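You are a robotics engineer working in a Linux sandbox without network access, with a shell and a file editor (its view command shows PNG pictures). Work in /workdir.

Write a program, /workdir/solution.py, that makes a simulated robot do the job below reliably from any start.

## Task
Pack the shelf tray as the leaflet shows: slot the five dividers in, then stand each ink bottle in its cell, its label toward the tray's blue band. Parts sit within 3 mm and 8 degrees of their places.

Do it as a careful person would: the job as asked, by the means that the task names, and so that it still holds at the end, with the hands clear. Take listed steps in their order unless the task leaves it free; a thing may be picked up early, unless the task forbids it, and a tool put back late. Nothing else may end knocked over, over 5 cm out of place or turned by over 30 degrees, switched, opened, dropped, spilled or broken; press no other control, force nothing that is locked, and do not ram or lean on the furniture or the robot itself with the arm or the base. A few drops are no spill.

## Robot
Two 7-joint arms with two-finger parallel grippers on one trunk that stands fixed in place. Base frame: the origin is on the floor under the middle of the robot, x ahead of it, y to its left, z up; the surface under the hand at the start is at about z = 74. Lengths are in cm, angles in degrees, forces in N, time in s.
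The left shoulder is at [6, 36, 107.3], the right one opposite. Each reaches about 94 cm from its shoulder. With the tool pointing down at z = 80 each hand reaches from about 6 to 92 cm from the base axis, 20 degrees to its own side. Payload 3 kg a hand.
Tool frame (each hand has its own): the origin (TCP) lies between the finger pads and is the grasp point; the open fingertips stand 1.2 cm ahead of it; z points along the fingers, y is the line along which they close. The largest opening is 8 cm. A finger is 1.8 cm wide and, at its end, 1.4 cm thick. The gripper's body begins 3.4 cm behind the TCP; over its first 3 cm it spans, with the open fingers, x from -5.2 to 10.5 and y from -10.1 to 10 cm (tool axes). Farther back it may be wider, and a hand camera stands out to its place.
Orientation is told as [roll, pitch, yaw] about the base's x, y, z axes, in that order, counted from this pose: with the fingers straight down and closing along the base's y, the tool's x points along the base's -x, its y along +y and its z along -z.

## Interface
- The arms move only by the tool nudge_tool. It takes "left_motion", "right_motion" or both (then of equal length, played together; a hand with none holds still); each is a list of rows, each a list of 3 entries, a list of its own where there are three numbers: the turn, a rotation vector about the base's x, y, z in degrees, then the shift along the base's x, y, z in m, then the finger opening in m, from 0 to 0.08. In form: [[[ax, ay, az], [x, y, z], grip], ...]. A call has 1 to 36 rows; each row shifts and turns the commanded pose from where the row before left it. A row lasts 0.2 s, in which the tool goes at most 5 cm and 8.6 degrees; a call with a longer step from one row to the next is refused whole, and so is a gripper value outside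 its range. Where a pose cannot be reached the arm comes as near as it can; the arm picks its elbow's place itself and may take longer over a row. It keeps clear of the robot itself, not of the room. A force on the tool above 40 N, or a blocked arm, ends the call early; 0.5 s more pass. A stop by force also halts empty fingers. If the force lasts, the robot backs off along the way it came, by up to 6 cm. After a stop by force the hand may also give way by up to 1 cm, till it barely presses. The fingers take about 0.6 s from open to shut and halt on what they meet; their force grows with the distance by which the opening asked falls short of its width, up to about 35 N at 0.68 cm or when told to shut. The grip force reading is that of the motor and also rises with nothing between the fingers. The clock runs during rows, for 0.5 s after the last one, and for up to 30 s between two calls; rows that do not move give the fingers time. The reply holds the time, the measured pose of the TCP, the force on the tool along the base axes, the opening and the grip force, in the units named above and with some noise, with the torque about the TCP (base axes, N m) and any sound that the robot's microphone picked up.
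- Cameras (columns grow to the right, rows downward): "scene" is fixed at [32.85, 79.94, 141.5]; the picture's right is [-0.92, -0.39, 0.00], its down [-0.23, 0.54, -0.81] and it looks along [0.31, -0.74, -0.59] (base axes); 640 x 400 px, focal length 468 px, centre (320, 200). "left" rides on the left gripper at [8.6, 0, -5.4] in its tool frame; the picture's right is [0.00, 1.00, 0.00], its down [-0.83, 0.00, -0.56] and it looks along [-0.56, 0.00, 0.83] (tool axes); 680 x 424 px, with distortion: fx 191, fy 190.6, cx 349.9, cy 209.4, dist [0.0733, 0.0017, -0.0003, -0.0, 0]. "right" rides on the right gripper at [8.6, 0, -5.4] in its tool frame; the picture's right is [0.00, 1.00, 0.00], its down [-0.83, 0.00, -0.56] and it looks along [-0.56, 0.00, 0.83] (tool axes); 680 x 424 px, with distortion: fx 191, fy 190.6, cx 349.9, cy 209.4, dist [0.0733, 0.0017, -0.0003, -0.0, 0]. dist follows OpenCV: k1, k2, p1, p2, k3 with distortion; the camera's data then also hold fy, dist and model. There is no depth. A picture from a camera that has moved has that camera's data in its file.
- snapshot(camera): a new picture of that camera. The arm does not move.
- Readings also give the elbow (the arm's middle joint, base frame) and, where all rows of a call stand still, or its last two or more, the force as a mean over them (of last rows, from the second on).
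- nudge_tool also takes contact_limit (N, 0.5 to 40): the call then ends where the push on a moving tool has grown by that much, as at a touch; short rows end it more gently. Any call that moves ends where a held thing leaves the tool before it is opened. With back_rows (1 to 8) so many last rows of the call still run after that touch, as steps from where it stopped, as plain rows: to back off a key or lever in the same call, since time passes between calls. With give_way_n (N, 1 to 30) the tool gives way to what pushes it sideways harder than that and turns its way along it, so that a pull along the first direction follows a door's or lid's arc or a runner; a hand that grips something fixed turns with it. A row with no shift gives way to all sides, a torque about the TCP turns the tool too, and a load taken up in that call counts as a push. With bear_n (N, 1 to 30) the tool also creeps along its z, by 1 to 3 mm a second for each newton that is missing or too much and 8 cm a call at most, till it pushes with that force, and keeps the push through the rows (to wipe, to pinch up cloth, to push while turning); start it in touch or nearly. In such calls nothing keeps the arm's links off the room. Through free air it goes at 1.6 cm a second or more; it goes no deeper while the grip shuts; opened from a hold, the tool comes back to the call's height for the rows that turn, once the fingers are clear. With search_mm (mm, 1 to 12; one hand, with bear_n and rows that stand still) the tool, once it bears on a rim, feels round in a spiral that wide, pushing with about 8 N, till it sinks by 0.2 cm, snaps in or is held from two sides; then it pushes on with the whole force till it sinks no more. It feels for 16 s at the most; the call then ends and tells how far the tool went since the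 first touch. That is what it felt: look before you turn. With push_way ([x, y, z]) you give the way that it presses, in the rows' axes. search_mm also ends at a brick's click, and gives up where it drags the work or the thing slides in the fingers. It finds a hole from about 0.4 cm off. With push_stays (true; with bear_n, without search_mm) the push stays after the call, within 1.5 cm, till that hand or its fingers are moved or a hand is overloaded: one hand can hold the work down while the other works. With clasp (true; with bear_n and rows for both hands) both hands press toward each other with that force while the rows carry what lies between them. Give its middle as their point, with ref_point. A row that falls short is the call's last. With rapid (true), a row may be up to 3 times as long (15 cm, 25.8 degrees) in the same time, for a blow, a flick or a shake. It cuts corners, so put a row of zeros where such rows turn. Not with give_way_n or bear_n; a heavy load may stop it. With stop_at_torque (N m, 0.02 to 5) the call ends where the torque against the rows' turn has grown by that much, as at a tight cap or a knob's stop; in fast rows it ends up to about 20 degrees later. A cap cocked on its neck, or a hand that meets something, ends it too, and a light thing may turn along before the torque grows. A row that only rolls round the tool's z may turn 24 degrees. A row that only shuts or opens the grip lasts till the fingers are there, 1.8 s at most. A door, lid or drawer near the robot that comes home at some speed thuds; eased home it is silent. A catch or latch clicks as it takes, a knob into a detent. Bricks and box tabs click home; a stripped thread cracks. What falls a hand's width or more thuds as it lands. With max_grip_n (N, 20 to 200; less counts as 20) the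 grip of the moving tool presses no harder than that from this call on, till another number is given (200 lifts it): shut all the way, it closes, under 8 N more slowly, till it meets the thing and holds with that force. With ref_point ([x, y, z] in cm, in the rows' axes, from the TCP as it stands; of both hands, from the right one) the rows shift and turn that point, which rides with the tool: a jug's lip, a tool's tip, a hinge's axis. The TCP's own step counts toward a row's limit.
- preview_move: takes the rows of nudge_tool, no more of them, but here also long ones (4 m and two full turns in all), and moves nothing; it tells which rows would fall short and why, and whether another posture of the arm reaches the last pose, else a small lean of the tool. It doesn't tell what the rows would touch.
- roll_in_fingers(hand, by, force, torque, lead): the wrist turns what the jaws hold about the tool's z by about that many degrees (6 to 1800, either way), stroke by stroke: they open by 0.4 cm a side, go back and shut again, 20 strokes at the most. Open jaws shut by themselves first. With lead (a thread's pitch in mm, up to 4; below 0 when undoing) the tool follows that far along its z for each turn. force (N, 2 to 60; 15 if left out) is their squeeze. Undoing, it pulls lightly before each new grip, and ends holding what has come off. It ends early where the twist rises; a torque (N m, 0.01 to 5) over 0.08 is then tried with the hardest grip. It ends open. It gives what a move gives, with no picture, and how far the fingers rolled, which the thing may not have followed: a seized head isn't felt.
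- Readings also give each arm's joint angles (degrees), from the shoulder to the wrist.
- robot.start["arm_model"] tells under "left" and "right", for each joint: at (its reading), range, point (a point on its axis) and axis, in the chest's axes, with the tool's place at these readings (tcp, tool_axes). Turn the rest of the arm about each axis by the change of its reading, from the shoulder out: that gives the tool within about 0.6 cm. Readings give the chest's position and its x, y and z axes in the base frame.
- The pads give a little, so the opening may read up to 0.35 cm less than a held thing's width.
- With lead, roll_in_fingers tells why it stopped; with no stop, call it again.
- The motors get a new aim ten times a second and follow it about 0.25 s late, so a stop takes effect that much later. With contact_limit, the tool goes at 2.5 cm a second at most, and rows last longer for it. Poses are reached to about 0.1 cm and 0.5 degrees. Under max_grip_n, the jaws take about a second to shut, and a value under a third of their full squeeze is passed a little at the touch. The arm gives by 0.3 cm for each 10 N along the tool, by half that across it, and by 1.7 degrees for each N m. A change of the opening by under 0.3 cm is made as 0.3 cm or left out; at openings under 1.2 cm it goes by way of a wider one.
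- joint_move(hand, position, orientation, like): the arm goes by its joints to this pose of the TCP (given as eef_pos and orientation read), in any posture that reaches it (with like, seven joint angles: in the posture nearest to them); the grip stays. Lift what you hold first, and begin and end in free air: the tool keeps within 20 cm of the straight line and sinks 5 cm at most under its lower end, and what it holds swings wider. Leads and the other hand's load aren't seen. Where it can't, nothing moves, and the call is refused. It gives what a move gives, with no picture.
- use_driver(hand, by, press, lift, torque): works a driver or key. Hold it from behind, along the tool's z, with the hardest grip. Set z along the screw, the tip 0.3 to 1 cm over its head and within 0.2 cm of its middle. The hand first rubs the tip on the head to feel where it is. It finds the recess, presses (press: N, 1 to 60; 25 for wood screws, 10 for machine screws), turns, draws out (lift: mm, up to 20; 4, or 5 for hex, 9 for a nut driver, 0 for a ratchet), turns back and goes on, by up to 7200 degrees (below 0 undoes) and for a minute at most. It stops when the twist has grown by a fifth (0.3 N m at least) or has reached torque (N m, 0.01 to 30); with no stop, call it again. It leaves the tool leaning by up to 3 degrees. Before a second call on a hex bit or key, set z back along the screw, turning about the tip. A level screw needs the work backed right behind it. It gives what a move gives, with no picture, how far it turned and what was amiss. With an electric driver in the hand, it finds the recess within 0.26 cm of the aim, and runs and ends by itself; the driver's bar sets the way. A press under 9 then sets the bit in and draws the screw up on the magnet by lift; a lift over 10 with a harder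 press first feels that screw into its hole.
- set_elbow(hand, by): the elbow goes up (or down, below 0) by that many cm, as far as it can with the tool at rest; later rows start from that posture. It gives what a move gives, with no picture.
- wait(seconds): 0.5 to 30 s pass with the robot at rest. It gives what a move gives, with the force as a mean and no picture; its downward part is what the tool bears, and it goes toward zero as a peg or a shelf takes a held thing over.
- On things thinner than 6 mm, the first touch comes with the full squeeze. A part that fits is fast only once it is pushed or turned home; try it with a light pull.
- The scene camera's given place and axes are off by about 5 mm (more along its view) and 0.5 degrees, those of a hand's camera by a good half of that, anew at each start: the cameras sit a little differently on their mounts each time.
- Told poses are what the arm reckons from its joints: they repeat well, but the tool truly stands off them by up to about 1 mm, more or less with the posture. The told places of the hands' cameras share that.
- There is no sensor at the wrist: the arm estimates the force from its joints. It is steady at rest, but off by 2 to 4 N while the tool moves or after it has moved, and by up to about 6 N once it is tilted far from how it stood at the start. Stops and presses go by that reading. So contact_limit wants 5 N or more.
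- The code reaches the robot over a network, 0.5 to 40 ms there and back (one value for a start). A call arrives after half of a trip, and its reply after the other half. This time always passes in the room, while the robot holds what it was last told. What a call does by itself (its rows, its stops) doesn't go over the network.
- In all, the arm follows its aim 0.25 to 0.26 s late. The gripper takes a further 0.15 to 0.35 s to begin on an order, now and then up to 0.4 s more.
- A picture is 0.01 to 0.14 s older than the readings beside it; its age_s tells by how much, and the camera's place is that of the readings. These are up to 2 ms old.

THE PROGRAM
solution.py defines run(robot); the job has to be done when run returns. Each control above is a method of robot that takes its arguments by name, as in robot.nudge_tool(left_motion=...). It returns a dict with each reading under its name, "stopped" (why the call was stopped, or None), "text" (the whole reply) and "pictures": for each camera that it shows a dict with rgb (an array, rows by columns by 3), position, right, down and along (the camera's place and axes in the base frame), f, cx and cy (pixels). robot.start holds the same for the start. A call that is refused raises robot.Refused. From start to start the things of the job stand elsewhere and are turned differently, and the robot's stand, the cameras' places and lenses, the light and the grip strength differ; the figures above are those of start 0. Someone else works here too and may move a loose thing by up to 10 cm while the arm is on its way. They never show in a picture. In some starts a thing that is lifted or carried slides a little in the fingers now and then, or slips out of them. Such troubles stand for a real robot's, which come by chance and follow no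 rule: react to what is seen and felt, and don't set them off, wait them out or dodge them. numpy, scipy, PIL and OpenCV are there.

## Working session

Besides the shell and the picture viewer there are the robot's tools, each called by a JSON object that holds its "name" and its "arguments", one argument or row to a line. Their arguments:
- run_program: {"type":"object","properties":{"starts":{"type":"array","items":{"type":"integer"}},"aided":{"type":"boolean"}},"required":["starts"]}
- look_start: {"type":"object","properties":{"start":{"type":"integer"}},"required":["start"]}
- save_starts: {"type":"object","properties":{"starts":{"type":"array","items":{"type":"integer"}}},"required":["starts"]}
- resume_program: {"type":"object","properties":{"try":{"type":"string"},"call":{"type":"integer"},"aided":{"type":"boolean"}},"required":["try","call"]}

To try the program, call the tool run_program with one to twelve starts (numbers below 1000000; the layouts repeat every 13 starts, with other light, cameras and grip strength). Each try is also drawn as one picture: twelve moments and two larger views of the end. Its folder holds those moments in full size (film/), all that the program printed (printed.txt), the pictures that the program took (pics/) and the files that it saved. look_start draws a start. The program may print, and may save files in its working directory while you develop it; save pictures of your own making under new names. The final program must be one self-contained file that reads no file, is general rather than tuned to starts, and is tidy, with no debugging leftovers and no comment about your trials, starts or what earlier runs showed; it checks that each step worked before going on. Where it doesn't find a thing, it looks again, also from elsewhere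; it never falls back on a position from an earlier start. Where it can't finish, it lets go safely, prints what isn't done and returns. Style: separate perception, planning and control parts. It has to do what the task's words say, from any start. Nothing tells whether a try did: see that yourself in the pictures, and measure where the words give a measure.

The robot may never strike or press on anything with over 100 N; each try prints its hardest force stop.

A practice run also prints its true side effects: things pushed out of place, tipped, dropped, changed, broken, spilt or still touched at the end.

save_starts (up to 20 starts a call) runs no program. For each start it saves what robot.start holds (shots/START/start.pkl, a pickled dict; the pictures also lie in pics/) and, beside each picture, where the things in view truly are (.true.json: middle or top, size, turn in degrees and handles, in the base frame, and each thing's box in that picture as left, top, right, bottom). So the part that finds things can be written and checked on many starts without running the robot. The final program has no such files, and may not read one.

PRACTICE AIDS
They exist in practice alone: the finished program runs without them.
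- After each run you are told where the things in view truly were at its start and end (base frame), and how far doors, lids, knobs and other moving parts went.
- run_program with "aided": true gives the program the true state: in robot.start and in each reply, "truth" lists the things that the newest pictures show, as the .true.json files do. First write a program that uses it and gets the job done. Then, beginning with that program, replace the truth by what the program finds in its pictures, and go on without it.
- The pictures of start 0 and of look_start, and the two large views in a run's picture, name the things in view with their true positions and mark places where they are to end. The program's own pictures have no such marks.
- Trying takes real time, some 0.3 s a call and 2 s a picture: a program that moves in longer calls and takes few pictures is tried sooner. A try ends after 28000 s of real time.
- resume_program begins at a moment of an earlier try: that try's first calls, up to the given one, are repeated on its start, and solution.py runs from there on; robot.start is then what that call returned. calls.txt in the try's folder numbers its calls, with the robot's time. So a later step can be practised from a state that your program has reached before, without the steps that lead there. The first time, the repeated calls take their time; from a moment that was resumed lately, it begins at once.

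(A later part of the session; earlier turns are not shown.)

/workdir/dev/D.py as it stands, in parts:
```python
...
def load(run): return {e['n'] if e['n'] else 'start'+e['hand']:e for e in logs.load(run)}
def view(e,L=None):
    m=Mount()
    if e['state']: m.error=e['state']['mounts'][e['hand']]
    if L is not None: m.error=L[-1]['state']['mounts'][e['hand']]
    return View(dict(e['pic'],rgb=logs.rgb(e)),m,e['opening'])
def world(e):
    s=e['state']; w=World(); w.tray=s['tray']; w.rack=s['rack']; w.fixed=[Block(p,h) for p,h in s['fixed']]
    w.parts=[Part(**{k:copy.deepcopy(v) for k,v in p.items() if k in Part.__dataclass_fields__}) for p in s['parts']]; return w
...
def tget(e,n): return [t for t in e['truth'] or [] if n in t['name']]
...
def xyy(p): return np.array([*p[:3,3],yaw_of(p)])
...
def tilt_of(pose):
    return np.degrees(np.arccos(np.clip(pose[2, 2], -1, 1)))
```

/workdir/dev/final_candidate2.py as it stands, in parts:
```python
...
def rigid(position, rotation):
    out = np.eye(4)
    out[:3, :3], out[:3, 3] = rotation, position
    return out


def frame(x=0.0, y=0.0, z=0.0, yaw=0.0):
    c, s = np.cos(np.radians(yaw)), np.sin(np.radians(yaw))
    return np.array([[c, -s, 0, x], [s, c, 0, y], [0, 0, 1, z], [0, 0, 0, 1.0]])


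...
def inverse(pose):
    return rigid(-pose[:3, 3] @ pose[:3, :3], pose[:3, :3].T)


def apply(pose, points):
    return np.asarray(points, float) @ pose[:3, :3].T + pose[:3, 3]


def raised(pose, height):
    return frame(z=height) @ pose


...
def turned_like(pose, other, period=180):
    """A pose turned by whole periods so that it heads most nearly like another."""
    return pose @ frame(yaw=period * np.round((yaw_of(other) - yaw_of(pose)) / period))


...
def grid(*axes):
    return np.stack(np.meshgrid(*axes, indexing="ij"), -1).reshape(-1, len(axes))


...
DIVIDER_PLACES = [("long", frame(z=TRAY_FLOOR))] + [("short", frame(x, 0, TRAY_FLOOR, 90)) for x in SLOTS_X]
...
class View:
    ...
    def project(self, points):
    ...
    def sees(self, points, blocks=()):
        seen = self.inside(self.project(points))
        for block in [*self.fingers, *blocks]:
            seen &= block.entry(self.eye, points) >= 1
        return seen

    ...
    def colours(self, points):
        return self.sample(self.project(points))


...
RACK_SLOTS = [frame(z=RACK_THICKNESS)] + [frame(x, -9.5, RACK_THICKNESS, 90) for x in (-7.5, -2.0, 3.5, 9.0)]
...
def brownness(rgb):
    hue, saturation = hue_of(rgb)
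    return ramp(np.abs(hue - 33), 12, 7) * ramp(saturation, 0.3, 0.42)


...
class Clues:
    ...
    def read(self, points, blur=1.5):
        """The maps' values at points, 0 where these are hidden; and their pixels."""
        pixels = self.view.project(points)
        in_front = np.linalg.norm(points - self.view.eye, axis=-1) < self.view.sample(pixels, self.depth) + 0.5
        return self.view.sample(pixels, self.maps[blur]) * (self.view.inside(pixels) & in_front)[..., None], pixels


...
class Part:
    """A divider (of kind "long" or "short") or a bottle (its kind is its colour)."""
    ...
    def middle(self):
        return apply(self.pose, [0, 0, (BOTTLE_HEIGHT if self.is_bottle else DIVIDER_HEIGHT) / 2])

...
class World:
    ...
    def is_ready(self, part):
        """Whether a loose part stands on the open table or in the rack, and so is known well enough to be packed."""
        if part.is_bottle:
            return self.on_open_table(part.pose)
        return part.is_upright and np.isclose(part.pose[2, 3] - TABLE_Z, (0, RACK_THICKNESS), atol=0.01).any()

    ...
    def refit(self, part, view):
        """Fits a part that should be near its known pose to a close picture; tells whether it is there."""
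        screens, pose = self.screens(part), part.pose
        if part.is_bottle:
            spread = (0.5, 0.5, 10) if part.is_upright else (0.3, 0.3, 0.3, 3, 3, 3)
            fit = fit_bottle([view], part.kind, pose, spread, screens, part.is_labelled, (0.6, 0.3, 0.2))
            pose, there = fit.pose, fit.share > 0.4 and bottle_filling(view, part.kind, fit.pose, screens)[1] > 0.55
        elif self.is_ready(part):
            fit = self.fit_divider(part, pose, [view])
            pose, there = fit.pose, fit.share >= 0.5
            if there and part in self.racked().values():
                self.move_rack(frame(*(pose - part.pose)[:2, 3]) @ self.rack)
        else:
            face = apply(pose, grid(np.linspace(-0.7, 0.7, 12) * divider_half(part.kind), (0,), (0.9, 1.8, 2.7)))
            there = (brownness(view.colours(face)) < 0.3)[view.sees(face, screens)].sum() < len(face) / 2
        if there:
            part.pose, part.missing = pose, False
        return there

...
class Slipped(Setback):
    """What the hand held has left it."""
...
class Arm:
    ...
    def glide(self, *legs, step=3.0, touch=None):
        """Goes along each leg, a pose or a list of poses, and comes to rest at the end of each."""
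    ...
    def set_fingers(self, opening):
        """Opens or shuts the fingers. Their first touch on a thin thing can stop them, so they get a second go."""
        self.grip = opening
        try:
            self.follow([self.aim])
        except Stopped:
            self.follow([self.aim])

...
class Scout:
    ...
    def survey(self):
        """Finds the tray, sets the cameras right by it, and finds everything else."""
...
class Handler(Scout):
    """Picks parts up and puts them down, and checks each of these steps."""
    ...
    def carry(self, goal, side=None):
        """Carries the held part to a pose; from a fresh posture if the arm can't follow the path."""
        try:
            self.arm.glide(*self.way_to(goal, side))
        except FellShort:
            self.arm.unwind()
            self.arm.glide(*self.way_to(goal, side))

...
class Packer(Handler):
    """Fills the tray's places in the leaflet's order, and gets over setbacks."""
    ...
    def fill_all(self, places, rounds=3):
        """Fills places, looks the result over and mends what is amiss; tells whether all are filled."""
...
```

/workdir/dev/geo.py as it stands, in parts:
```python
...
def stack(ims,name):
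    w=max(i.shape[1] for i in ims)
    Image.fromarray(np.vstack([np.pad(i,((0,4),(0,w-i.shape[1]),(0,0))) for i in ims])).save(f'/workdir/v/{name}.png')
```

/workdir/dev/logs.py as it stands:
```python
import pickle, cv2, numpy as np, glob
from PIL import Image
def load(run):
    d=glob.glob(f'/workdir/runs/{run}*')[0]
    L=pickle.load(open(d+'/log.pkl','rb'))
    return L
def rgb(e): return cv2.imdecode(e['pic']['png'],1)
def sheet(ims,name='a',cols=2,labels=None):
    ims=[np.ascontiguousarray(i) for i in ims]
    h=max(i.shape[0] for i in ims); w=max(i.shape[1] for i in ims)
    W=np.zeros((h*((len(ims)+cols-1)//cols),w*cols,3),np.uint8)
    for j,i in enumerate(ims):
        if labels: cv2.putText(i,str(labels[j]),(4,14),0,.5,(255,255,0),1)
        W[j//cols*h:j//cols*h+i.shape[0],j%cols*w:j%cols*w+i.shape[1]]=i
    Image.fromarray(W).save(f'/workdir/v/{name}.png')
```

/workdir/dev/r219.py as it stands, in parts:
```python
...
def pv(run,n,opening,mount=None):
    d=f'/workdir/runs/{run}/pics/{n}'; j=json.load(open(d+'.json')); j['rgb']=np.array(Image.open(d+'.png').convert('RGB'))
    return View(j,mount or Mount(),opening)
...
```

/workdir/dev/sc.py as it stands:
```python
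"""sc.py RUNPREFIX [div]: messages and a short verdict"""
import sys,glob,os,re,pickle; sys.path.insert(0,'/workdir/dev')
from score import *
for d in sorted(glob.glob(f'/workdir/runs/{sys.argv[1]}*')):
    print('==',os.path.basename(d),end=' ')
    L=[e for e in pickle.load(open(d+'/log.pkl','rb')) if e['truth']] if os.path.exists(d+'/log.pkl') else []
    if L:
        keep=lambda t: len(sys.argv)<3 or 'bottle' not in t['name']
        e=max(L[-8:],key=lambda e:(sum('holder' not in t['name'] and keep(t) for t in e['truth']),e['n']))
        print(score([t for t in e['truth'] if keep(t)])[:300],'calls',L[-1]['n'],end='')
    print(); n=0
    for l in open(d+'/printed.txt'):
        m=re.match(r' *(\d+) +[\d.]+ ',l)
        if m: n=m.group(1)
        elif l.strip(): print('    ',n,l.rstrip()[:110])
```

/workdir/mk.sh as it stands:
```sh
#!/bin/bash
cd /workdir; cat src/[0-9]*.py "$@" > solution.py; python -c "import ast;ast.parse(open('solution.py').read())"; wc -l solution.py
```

View /workdir/runs/042_start233/film.png

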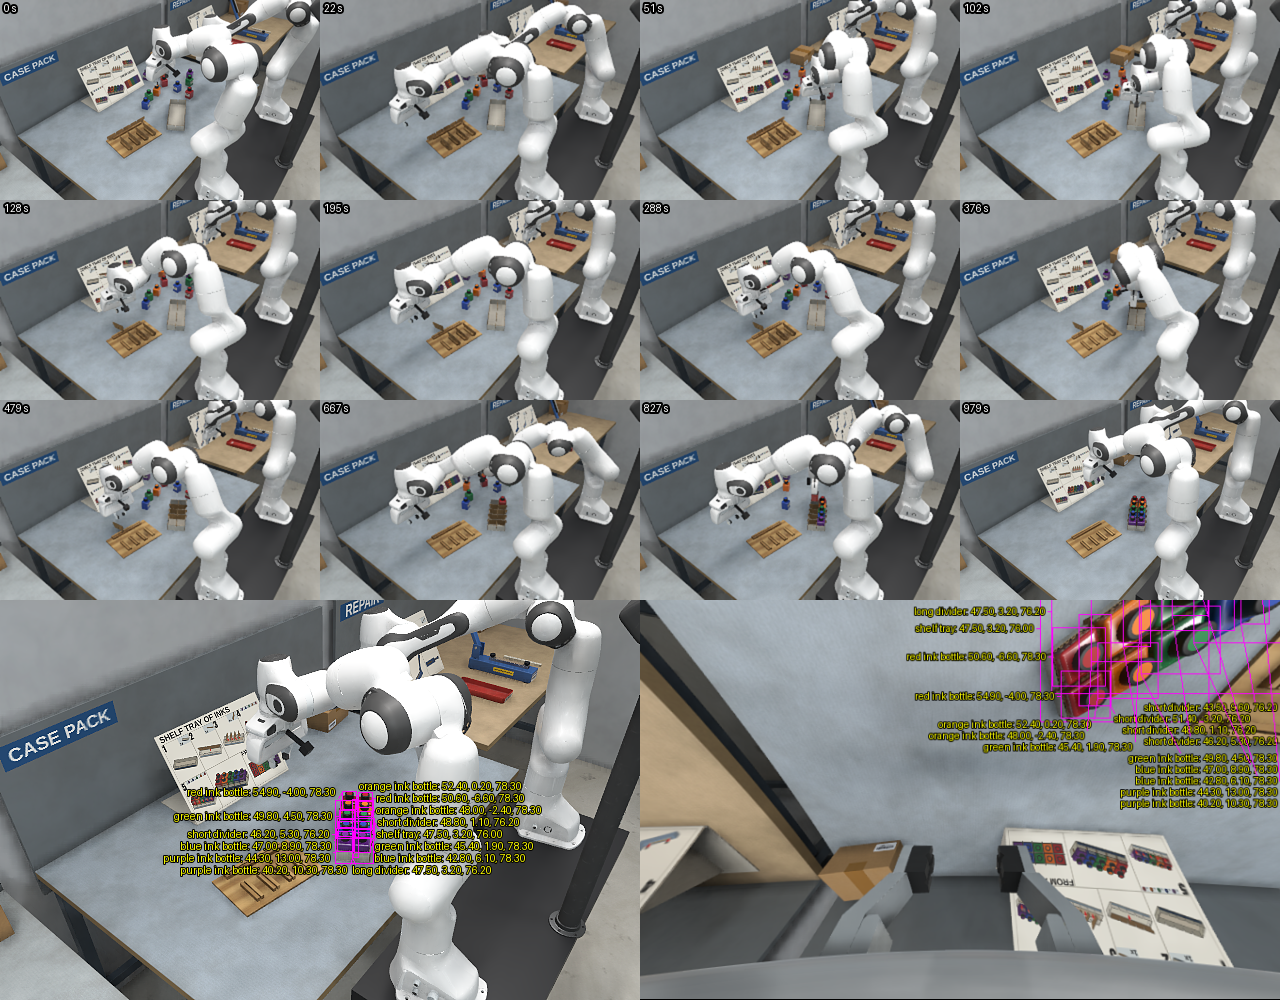

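```bash
cd /workdir && sed -n 52,112p runs/042_start233/calls.txt | cut -c1-60 | paste - - - | head -22; ls runs/042_start233/pics | grep png | sed -n 18,75p | tr '\n' ' '; cat dev/r219.py
```

```text
52 110.4 s nudge_tool	53 110.4 s snapshot	54 113.5 s nudge_tool
55 113.5 s snapshot	56 115.1 s nudge_tool	57 117.0 s nudge_tool
58 118.1 s nudge_tool	59 118.1 s snapshot	60 121.2 s nudge_tool
61 122.3 s nudge_tool	62 123.9 s nudge_tool	63 125.9 s wait
64 125.9 s snapshot	65 127.8 s nudge_tool	66 127.8 s snapshot
67 133.6 s nudge_tool	68 133.6 s snapshot	69 142.0 s nudge_tool
70 142.9 s set_elbow	71 142.9 s snapshot	72 149.0 s nudge_tool
73 149.0 s snapshot	74 164.4 s nudge_tool	75 164.4 s snapshot
76 167.0 s nudge_tool	77 167.0 s snapshot	78 169.7 s nudge_tool
79 169.7 s snapshot	80 171.7 s nudge_tool	81 174.2 s nudge_tool
82 174.2 s snapshot	83 176.8 s nudge_tool	84 176.8 s snapshot
85 179.3 s nudge_tool	86 179.3 s snapshot	87 181.9 s nudge_tool
88 181.9 s snapshot	89 194.5 s nudge_tool	90 197.3 s nudge_tool
91 197.4 s snapshot	92 203.2 s nudge_tool	93 204.3 s set_elbow
94 204.3 s snapshot	95 208.2 s nudge_tool	96 208.2 s snapshot
97 213.9 s nudge_tool	98 214.9 s set_elbow	99 214.9 s snapshot
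100 242.2 s nudge_tool	101 242.2 s snapshot	102 244.5 s wait
103 244.5 s snapshot	104 247.2 s nudge_tool	105 247.2 s snapshot
106 252.9 s nudge_tool	107 252.9 s snapshot	108 261.4 s nudge_tool
109 261.4 s snapshot	110 267.4 s nudge_tool	111 267.4 s snapshot
112 288.4 s nudge_tool		
044_left.png 047_left.png 049_left.png 054_left.png 057_left.png 059_left.png 066_left.png 068_left.png 070_left.png 075_left.png 081_left.png 084_left.png 086_left.png 090_left.png 092_left.png 095_left.png 097_left.png 099_left.png 103_right.png 105_right.png 107_right.png 109_right.png 113_left.png 116_left.png 119_left.png 122_left.png 125_left.png 127_left.png 129_left.png 131_left.png 134_left.png 136_left.png 139_left.png 141_left.png 143_left.png 145_left.png 149_left.png 151_left.png 154_left.png 156_left.png 158_left.png 162_left.png 164_left.png 170_left.png 172_left.png 176_left.png 179_left.png 184_left.png 186_left.png 190_left.png 193_left.png 198_left.png 201_left.png 204_left.png 206_left.png 210_right.png 212_right.png 214_right.png exec(open('/workdir/dev/D.py').read())
import json
from PIL import Image
def pv(run,n,opening,mount=None):
    d=f'/workdir/runs/{run}/pics/{n}'; j=json.load(open(d+'.json')); j['rgb']=np.array(Image.open(d+'.png').convert('RGB'))
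    return View(j,mount or Mount(),opening)
if __name__=='__main__':
  R='035_start219'
  for n,op in (('156_left',5),('159_left',5),('163_left',5),('166_left',5),('169_left',5),('173_left',2.7),('209_left',3.6),('211_left',3.6),('214_left',3.6)):
    v=pv(R,n,op); g=frame(45.3,5.0,TABLE_Z,155) if int(n[:3])<200 else frame(*v.tool[:2,3],TABLE_Z,yaw_of(v.tool)) if n<'214' else g
    print(n,'tool',xyy(v.tool),'tilt %.0f'%np.degrees(np.arccos(-v.tool[2,2])))
    for dy in (-30,-15,0,15,30,45):
        f=fit_bottle([v],'orange',g@frame(yaw=dy),(0.5,0.5,10),(),True,(0.6,0.3,0.2)); f2=fit_bottle([v],'orange',g@frame(yaw=dy),(1,1,30))
        print('   from %+d: refit'%dy,xyy(f.pose),'%.2f %d'%(f.share,f.count),' wide',xyy(f2.pose),'%.2f'%f2.share)
```

```bash
cd /workdir && python - <<'EOF'
import cv2, numpy as np
ims=[]
for n in ('113','116','119','122','125','127'):
    im=cv2.imread(f'runs/042_start233/pics/{n}_left.png'); im=cv2.resize(im,(476,297)); cv2.putText(im,n,(5,20),0,0.6,(0,255,255),2); ims.append(im)
cv2.imwrite('v/r233.png',np.vstack([np.hstack(ims[:3]),np.hstack(ims[3:])]))
EOF
```

```text
(no output)
```

View /workdir/v/r233.png

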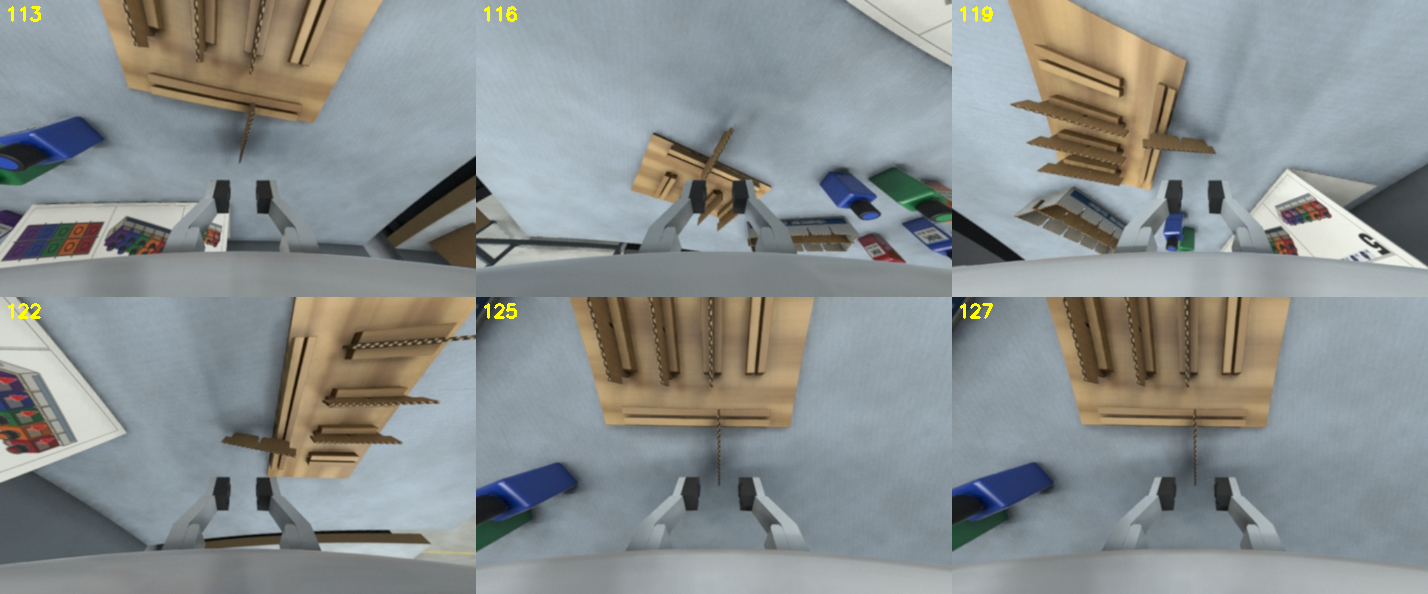

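```bash
cd /workdir && grep -n "def brownness" -A8 src/*.py | cut -c1-150; cat > dev/r233.py <<'EOF'
exec(open('/workdir/dev/r219.py').read().split("if __name__")[0])
v=pv('042_start233','125_left',3.0)
def at(px,z):
    g=grid(np.arange(55,80,.05),np.arange(25,50,.05),[z]); return g[np.linalg.norm(v.project(g)-px,axis=1).argmin()]
k=680/476
a,b=at(np.array([719-476,410-297])*k,79.0),at(np.array([719.5-476,484-297])*k,77.5)
x=(b-a)/np.linalg.norm(b-a); y=np.cross([0,0,1],x); y/=np.linalg.norm(y); R=np.stack([x,y,np.cross(x,y)],1)
pose=rigid((a+b)/2,R)@frame(z=-3.6); print('length',np.linalg.norm(b-a),xyy(pose))
for off in np.arange(-1.0,1.01,0.1):
    p=pose@frame(y=off); xs=np.linspace(-0.7,0.7,12)*5.7
    face=apply(p,grid(xs,(0,),(0.9,1.8,2.7)))
    old=(brownness(v.colours(face))<0.3).sum()
    new=(np.max([brownness(v.colours(face+s*p[:3,1])) for s in (-0.4,-0.2,0,0.2,0.4)],axis=0)<0.3).sum()
    print('%+.1f'%off,'not brown of 36: now',old,' with leeway',new)
EOF
python dev/r233.py
```

```text
src/4_table.py:23:def brownness(rgb):
src/4_table.py-24-    hue, saturation = hue_of(rgb)
src/4_table.py-25-    return ramp(np.abs(hue - 33), 12, 7) * ramp(saturation, 0.3, 0.42)
src/4_table.py-26-
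src/4_table.py-27-
src/4_table.py-28-def paperness(rgb):
src/4_table.py-29-    return ramp((rgb[..., 0] - rgb[..., 2]) / (rgb[..., 0] + 0.05), 0.04, 0.09) * ramp(hue_of(rgb)[1], 0.35, 0.28)
src/4_table.py-30-
src/4_table.py-31-
length 10.465658125506884 [ 66.69  34.34  74.69 -10.01]
-1.0 not brown of 36: now 30  with leeway 30
-0.9 not brown of 36: now 30  with leeway 30
-0.8 not brown of 36: now 30  with leeway 30
-0.7 not brown of 36: now 30  with leeway 29
-0.6 not brown of 36: now 30  with leeway 26
-0.5 not brown of 36: now 30  with leeway 23
-0.4 not brown of 36: now 30  with leeway 26
-0.3 not brown of 36: now 29  with leeway 23
-0.2 not brown of 36: now 26  with leeway 26
-0.1 not brown of 36: now 23  with leeway 23
-0.0 not brown of 36: now 29  with leeway 26
+0.1 not brown of 36: now 29  with leeway 23
+0.2 not brown of 36: now 30  with leeway 26
+0.3 not brown of 36: now 30  with leeway 23
+0.4 not brown of 36: now 30  with leeway 29
+0.5 not brown of 36: now 30  with leeway 29
+0.6 not brown of 36: now 30  with leeway 30
+0.7 not brown of 36: now 30  with leeway 30
+0.8 not brown of 36: now 30  with leeway 30
+0.9 not brown of 36: now 30  with leeway 30
+1.0 not brown of 36: now 30  with leeway 30
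```

```bash
cd /workdir && cp solution.py dev/final_candidate2.py && cp -r src dev/src_before_edge && python - <<'EOF'
p='src/5_world.py'; s=open(p).read()
old="""            there = (brownness(view.colours(face)) < 0.3)[view.sees(face, screens)].sum() < len(face) / 2
"""
new="""            ray = view.eye - part.middle
            edge_on = abs(ray @ pose[:3, 1]) < 0.25 * np.linalg.norm(ray)      # then only the fingers can tell
            there = edge_on or (brownness(view.colours(face)) < 0.3)[view.sees(face, screens)].sum() < len(face) / 2
"""
assert s.count(old)==1; open(p,'w').write(s.replace(old,new))
EOF
grep -n "def middle" -A2 src/5_world.py; cat dev/f_div.py dev/drop.py; cat > dev/h_edge.py <<'EOF'

# dev: let the first short divider go with one end over the long divider's rail
_pk = Handler.pack
ONCE = []
def _p(self, place):
    arm, w = self.arm, self.world
    if arm.part.kind == 'short' and not ONCE:
        ONCE.append(1)
        rail = w.rack @ RACK_SLOTS[0]
        side = np.sign(apply(inverse(rail), (w.rack @ RACK_SLOTS[1])[:3, 3])[1])
        goal = turned_like(rail @ frame(2, -side * 3.6, 0, 90), arm.part.pose)
        self.carry(raised(goal, 3.5))
        arm.glide(raised(goal @ inverse(arm.hold.pose), 0.8), step=0.5, touch=8)
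        arm.set_fingers(2.0)
        raise Slipped('forced drop')
    _pk(self, place)
Handler.pack = _p
def _work(self):
    self.survey(); self.fill_all(DIVIDER_PLACES[:1]) and self.fill_all(DIVIDER_PLACES)
Packer.work = _work
MAX_SETBACKS = 10
EOF
./mk.sh dev/tail.py dev/h_edge.py
```

```text
30:    def middle(self):
31-        return apply(self.pose, [0, 0, (BOTTLE_HEIGHT if self.is_bottle else DIVIDER_HEIGHT) / 2])
32-
AMONG, COUNT, SPAN = (0, 5), 2, (0.05, 0.9)
STAGES = (DIVIDER_PLACES[:1], DIVIDER_PLACES)


# ---------------------------------------------------------------- development only: collect dropped dividers
import random
def HOOK(proxy, name, kw, stack):
    if name == 'nudge_tool' and stack.endswith('carry') and CUR.get('drop') is not None:
        key = [k for k in kw if k.endswith('_motion')][0]
        rows = kw[key]; k = int(CUR['drop'] * len(rows)); CUR['drop'] = None
        print('DROP at row', k, 'of', len(rows))
        CUR['dropped'] = True
        rows = [[r[0], r[1], 0.016 if i >= k else r[2]] for i, r in enumerate(rows[:k + 4])]
        return dict(kw, **{key: rows})
def work(self):
    self.survey()
    w = self.world
    rng = random.Random(int(abs(self.robot.start['pictures']['left']['cx']) * 1e4) + int(w.tray[0, 3] * 100))
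    for kind, place in DIVIDER_PLACES:
        choice = self.choose(kind, place)
        if choice is None or choice[2] is None: continue
        part, move, ending = choice
        try:
            self.take(part, move)
            CUR['drop'] = rng.uniform(0.0, 0.92) if (kind == 'short' or rng.random() < 0.55) else None
            CUR['dropped'] = False
            if CUR['drop'] is None:
                self.pack(ending); continue
            self.carry(raised(w.tray @ ending, OVER_RIM))
        except Setback as s:
            print('Setback', s)
        arm = self.arm
        if not arm.part: continue
        arm.aim = arm.pose
        spot = np.append(part.pose[:2, 3], TABLE_Z + 2)
        self.let_go(); part.missing = True
        r = self.robot.wait(seconds=1.0)
        ts = self.robot.snapshot(camera=arm.hand)['truth']
        known = [p.pose[:3, 3] + [0, 0, 1.8] for p in w.parts if not p.is_bottle and p is not part] + CUR.setdefault('gone', [])
        ts = [t for t in ts if t['name'] == kind + ' divider' and all(np.linalg.norm(k - t['centre']) > 0.7 for k in known)]
        if ts:
            spot[:2] = ts[0]['centre'][:2]; CUR['gone'].append(np.array(ts[0]['centre']))
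            print('FELL', ts[0], 'rack', apply(inverse(w.rack), ts[0]['centre']).round(1), 'tray', apply(inverse(w.tray), ts[0]['centre']).round(1))
        else: print('FELL unseen')
        for v in self.views_round(spot, 4, (18, 22), floor=11): pass
        w.parts.remove(part)
        if ts: w.fixed.append(Block(frame(*ts[0]['centre'], ts[0]['yaw']), (divider_half(kind), 1.8, (ts[0]['foot_top_z'][1] - ts[0]['foot_top_z'][0]) / 2)))
Packer.work = work
2926 solution.py
```

{"name": "run_program", "arguments": {
  "starts": [233,7,9],
  "aided": true
}}

```text
start 233: the program ran to its end; ended at 348 s after 159 calls; force stops 0; side effects: none; picture: runs/043_start233/film.png
truly, at the start (base frame, cm): shelf tray middle [48.0, 3.2, 76.0], turned 122.0 degrees; long divider middle [63.1, 32.1, 76.6], turned -100.0 degrees; short divider middle [55.1, 41.1, 76.6], turned -10.0 degrees; short divider middle [54.1, 35.7, 76.6], turned -10.0 degrees; short divider middle [53.1, 30.3, 76.6], turned -10.0 degrees; short divider middle [52.1, 24.9, 76.6], turned -10.0 degrees; red ink bottle middle [75.5, -20.0, 77.9], turned 59.0 degrees; red ink bottle middle [53.3, -18.7, 77.9], turned -180.0 degrees; orange ink bottle middle [72.6, -7.8, 77.9], turned 108.0 degrees; orange ink bottle middle [84.3, -29.1, 77.9], turned 98.0 degrees; green ink bottle middle [72.9, 0.1, 77.9], turned 77.0 degrees; green ink bottle middle [61.6, -31.7, 77.9], turned -91.0 degrees; blue ink bottle middle [68.9, 8.0, 77.9], turned -76.0 degrees; blue ink bottle middle [64.0, -20.1, 77.9], turned 173.0 degrees; purple ink bottle middle [91.3, -19.3, 77.9], turned -165.0 degrees; purple ink bottle middle [66.1, -39.4, 77.9], turned 104.0 degrees
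truly, at the end (base frame, cm): shelf tray middle [47.9, 2.8, 76.0], turned 122.0 degrees; long divider middle [47.9, 2.7, 76.2], turned -58.0 degrees; short divider middle [51.8, -3.6, 76.2], turned -148.0 degrees; short divider middle [49.2, 0.7, 76.2], turned -148.0 degrees; short divider middle [46.5, 4.8, 76.2], turned -148.0 degrees; short divider middle [43.9, 9.1, 76.2], turned -148.0 degrees; red ink bottle middle [75.5, -20.0, 77.9], turned 59.0 degrees; red ink bottle middle [53.3, -18.7, 77.9], turned -180.0 degrees; orange ink bottle middle [72.6, -7.8, 77.9], turned 108.0 degrees; orange ink bottle middle [84.3, -29.1, 77.9], turned 98.0 degrees; green ink bottle middle [72.9, 0.1, 77.9], turned 77.0 degrees; green ink bottle middle [61.6, -31.7, 77.9], turned -91.0 degrees; blue ink bottle middle [68.9, 8.0, 77.9], turned -76.0 degrees; blue ink bottle middle [64.0, -20.1, 77.9], turned 173.0 degrees; purple ink bottle middle [91.3, -19.3, 77.9], turned -165.0 degrees; purple ink bottle middle [66.1, -39.4, 77.9], turned 104.0 degrees

start 7: the program ran to its end; ended at 308 s after 153 calls; force stops 0; side effects: none; picture: runs/043_start7/film.png
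truly, at the start (base frame, cm): shelf tray middle [60.8, 5.1, 76.0], turned -85.0 degrees; long divider middle [63.7, 42.7, 76.6], turned -59.0 degrees; short divider middle [51.7, 44.2, 76.6], turned 31.0 degrees; short divider middle [54.6, 39.5, 76.6], turned 31.0 degrees; short divider middle [57.4, 34.8, 76.6], turned 31.0 degrees; short divider middle [60.3, 30.1, 76.6], turned 31.0 degrees; red ink bottle middle [73.8, -15.8, 77.9], turned 15.0 degrees; red ink bottle middle [79.9, 4.6, 77.9], turned -111.0 degrees; orange ink bottle middle [49.3, 5.3, 77.9], turned -156.0 degrees; orange ink bottle middle [45.7, -7.0, 77.9], turned 161.0 degrees; green ink bottle middle [61.0, -14.3, 77.9], turned 164.0 degrees; green ink bottle middle [62.0, -21.5, 77.9], turned -70.0 degrees; blue ink bottle middle [80.4, -24.2, 77.9], turned 93.0 degrees; blue ink bottle middle [47.8, -41.7, 77.9], turned -59.0 degrees; purple ink bottle middle [80.9, -40.2, 77.9], turned -32.0 degrees; purple ink bottle middle [72.7, -24.1, 77.9], turned 55.0 degrees
truly, at the end (base frame, cm): shelf tray middle [60.6, 5.6, 76.0], turned -86.0 degrees; long divider middle [60.6, 5.6, 76.2], turned -86.0 degrees; short divider middle [60.0, 13.1, 76.2], turned 4.0 degrees; short divider middle [60.4, 8.1, 76.2], turned 4.0 degrees; short divider middle [60.7, 3.1, 76.2], turned 4.0 degrees; short divider middle [61.2, -1.9, 76.2], turned -176.0 degrees; red ink bottle middle [73.8, -15.8, 77.9], turned 15.0 degrees; red ink bottle middle [79.9, 4.6, 77.9], turned -111.0 degrees; orange ink bottle middle [49.3, 5.3, 77.9], turned -156.0 degrees; orange ink bottle middle [45.7, -7.0, 77.9], turned 161.0 degrees; green ink bottle middle [55.4, -13.5, 77.9], turned 144.0 degrees; green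 ink bottle middle [62.0, -21.5, 77.9], turned -70.0 degrees; blue ink bottle middle [80.4, -24.2, 77.9], turned 93.0 degrees; blue ink bottle middle [47.8, -41.7, 77.9], turned -59.0 degrees; purple ink bottle middle [80.9, -40.2, 77.9], turned -32.0 degrees; purple ink bottle middle [72.7, -24.1, 77.9], turned 55.0 degrees

start 9: the program ran to its end; ended at 695 s after 289 calls; force stops 1, the hardest at 40 N; side effects: none; picture: runs/043_start9/film.png
truly, at the start (base frame, cm): shelf tray middle [57.1, 5.7, 76.0], turned 175.0 degrees; long divider middle [70.5, 30.7, 76.6], turned -103.0 degrees; short divider middle [63.0, 40.2, 76.6], turned -13.0 degrees; short divider middle [61.7, 34.9, 76.6], turned -13.0 degrees; short divider middle [60.4, 29.5, 76.6], turned -13.0 degrees; short divider middle [59.2, 24.2, 76.6], turned -13.0 degrees; red ink bottle middle [45.7, -16.7, 77.9], turned 144.0 degrees; red ink bottle middle [60.9, -25.7, 77.9], turned 71.0 degrees; orange ink bottle middle [55.7, -12.4, 77.9], turned 81.0 degrees; orange ink bottle middle [78.1, -2.2, 77.9], turned -108.0 degrees; green ink bottle middle [68.2, -36.2, 77.9], turned 151.0 degrees; green ink bottle middle [79.1, -26.2, 77.9], turned 77.0 degrees; blue ink bottle middle [80.5, -18.5, 77.9], turned 138.0 degrees; blue ink bottle middle [90.2, -27.0, 77.9], turned 25.0 degrees; purple ink bottle middle [93.5, -38.7, 77.9], turned 41.0 degrees; purple ink bottle middle [78.7, -35.3, 77.9], turned -103.0 degrees
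truly, at the end (base frame, cm): shelf tray middle [57.5, 5.5, 76.0], turned 177.0 degrees; long divider middle [57.5, 5.6, 76.2], turned -3.0 degrees; short divider middle [65.0, 5.1, 76.2], turned -93.0 degrees; short divider middle [60.0, 5.4, 76.2], turned -93.0 degrees; short divider middle [55.0, 5.7, 76.2], turned -93.0 degrees; short divider middle [50.0, 6.0, 76.2], turned -93.0 degrees; red ink bottle middle [45.7, -16.7, 77.9], turned 144.0 degrees; red ink bottle middle [60.9, -25.7, 77.9], turned 71.0 degrees; orange ink bottle middle [55.7, -12.4, 77.9], turned 81.0 degrees; orange ink bottle middle [78.1, -2.2, 77.9], turned -108.0 degrees; green ink bottle middle [68.2, -36.2, 77.9], turned 151.0 degrees; green ink bottle middle [79.1, -26.2, 77.9], turned 77.0 degrees; blue ink bottle middle [80.5, -18.5, 77.9], turned 138.0 degrees; blue ink bottle middle [90.2, -27.0, 77.9], turned 25.0 degrees; purple ink bottle middle [93.5, -38.7, 77.9], turned 41.0 degrees; purple ink bottle middle [78.7, -35.3, 77.9], turned -103.0 degrees
```

```bash
cd /workdir && ./mk.sh >/dev/null; python dev/sc.py 043 div; cat > dev/r43.py <<'EOF'
exec(open('/workdir/dev/D.py').read())
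for run in ('043_start233','043_start7','043_start9'):
    L=load(run); print(run)
    for n,e in L.items():
        if isinstance(n,int) and e['kind']=='snap' and 'hover_over' in e['tag']:
            p=min([p for p in e['state']['parts'] if p['kind']=='short'],key=lambda p:np.linalg.norm(p['pose'][:2,3]-e['pose'][:2,3]))
            w=world(e); q=Part('short',p['pose'])
            if w.is_ready(q) or p['place'] is not None: continue
            ray=view(e).eye-q.middle; t=min(tget(e,'short'),key=lambda t:np.linalg.norm(t['centre']-q.middle))
            print('  ',n,e['tag'][:22],'slant %.2f'%(abs(ray@q.pose[:3,1])/np.linalg.norm(ray)),'est',q.middle.round(1),'tilt %.0f'%tilt_of(q.pose),'true',t['centre'],t.get('tilt'))
EOF
python dev/r43.py; grep -n "stopped in" runs/043_start9/printed.txt | grep -v "changed by" | cut -c1-220
```

```text
== 043_start233 5/15 worst 0.14 cm 0 deg ok calls 159
     60 Setback: forced drop.
     159 Not done: the red bottle at [-10.0, 2.5] in the tray; the orange bottle at [-5.0, 2.5] in the tray; the green 
     159 cpu 89
== 043_start7 5/15 worst 0.08 cm 0 deg ok calls 153
     61 Setback: forced drop.
     153 Not done: the red bottle at [-10.0, 2.5] in the tray; the orange bottle at [-5.0, 2.5] in the tray; the green 
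     153 cpu 71
== 043_start9 5/15 worst 0.11 cm 0 deg ok calls 289
     61 Setback: forced drop.
     180 Setback: the fingers did not get the short divider.
     289 Not done: the red bottle at [-10.0, 2.5] in the tray; the orange bottle at [-5.0, 2.5] in the tray; the green 
     289 cpu 181
043_start233
   75 pick_up_divider>take>h slant 0.03 est [66.4 29.4 77.1] tilt 19 true [66.6, 29.4, 77.1] 19
043_start7
   76 pick_up_divider>take>h slant 0.03 est [68.3 42.9 77.1] tilt 19 true [68.3, 43.0, 77.1] 19
043_start9
   76 pick_up_divider>take>h slant 0.02 est [73.9 27.9 77.1] tilt 19 true [74.0, 27.9, 77.1] 19
   98 pick_up_divider>take>h slant 0.83 est [45.5 31.3 74. ] tilt 89 true [45.5, 31.3, 74.1] 90
   118 pick_up_divider>take>h slant 0.83 est [44.1 30.  74. ] tilt 88 true [44.2, 30.0, 74.1] 90
   139 pick_up_divider>take>h slant 0.77 est [44.  29.9 74.1] tilt 88 true [44.0, 29.9, 74.1] 90
   176 pick_up_divider>take>h slant 0.56 est [46.  -8.1 74. ] tilt 91 true [45.9, -8.1, 74.1] 90
   199 pick_up_divider>take>h slant 1.00 est [46.7 -7.3 74. ] tilt 89 true [46.7, -7.3, 74.1] 90
100: 100  221.9 nudge l pick_up_divider>take n18 p[42.74, 34.16, 75.34] o[-0.1, 9.8, -44.7] F[-0.3, 0.0, 1.7] g4.6 j[7, 20, -5] stopped in row 17 (left hand): the force on the tool passed its limit 
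```

```bash
cd /workdir && ./mk.sh && python dev/lint.py; awk 'length>120' solution.py | wc -l; grep -n -i -E "start [0-9]|trial|debug|TODO|pickle|open\(|truth|dev" solution.py | head; diff dev/final_candidate2.py solution.py; cp solution.py dev/final_candidate3.py; md5sum solution.py
```

```text
2853 solution.py
undefined {}
unused []
attr? {'CENTRE', 'X', 'STEP', 'Y'}
0
1481c1481,1483
<             there = (brownness(view.colours(face)) < 0.3)[view.sees(face, screens)].sum() < len(face) / 2
---
>             ray = view.eye - part.middle
>             edge_on = abs(ray @ pose[:3, 1]) < 0.25 * np.linalg.norm(ray)      # then only the fingers can tell
>             there = edge_on or (brownness(view.colours(face)) < 0.3)[view.sees(face, screens)].sum() < len(face) / 2
a89f4e6eddccbc96cab075471618dd4a  solution.py
```

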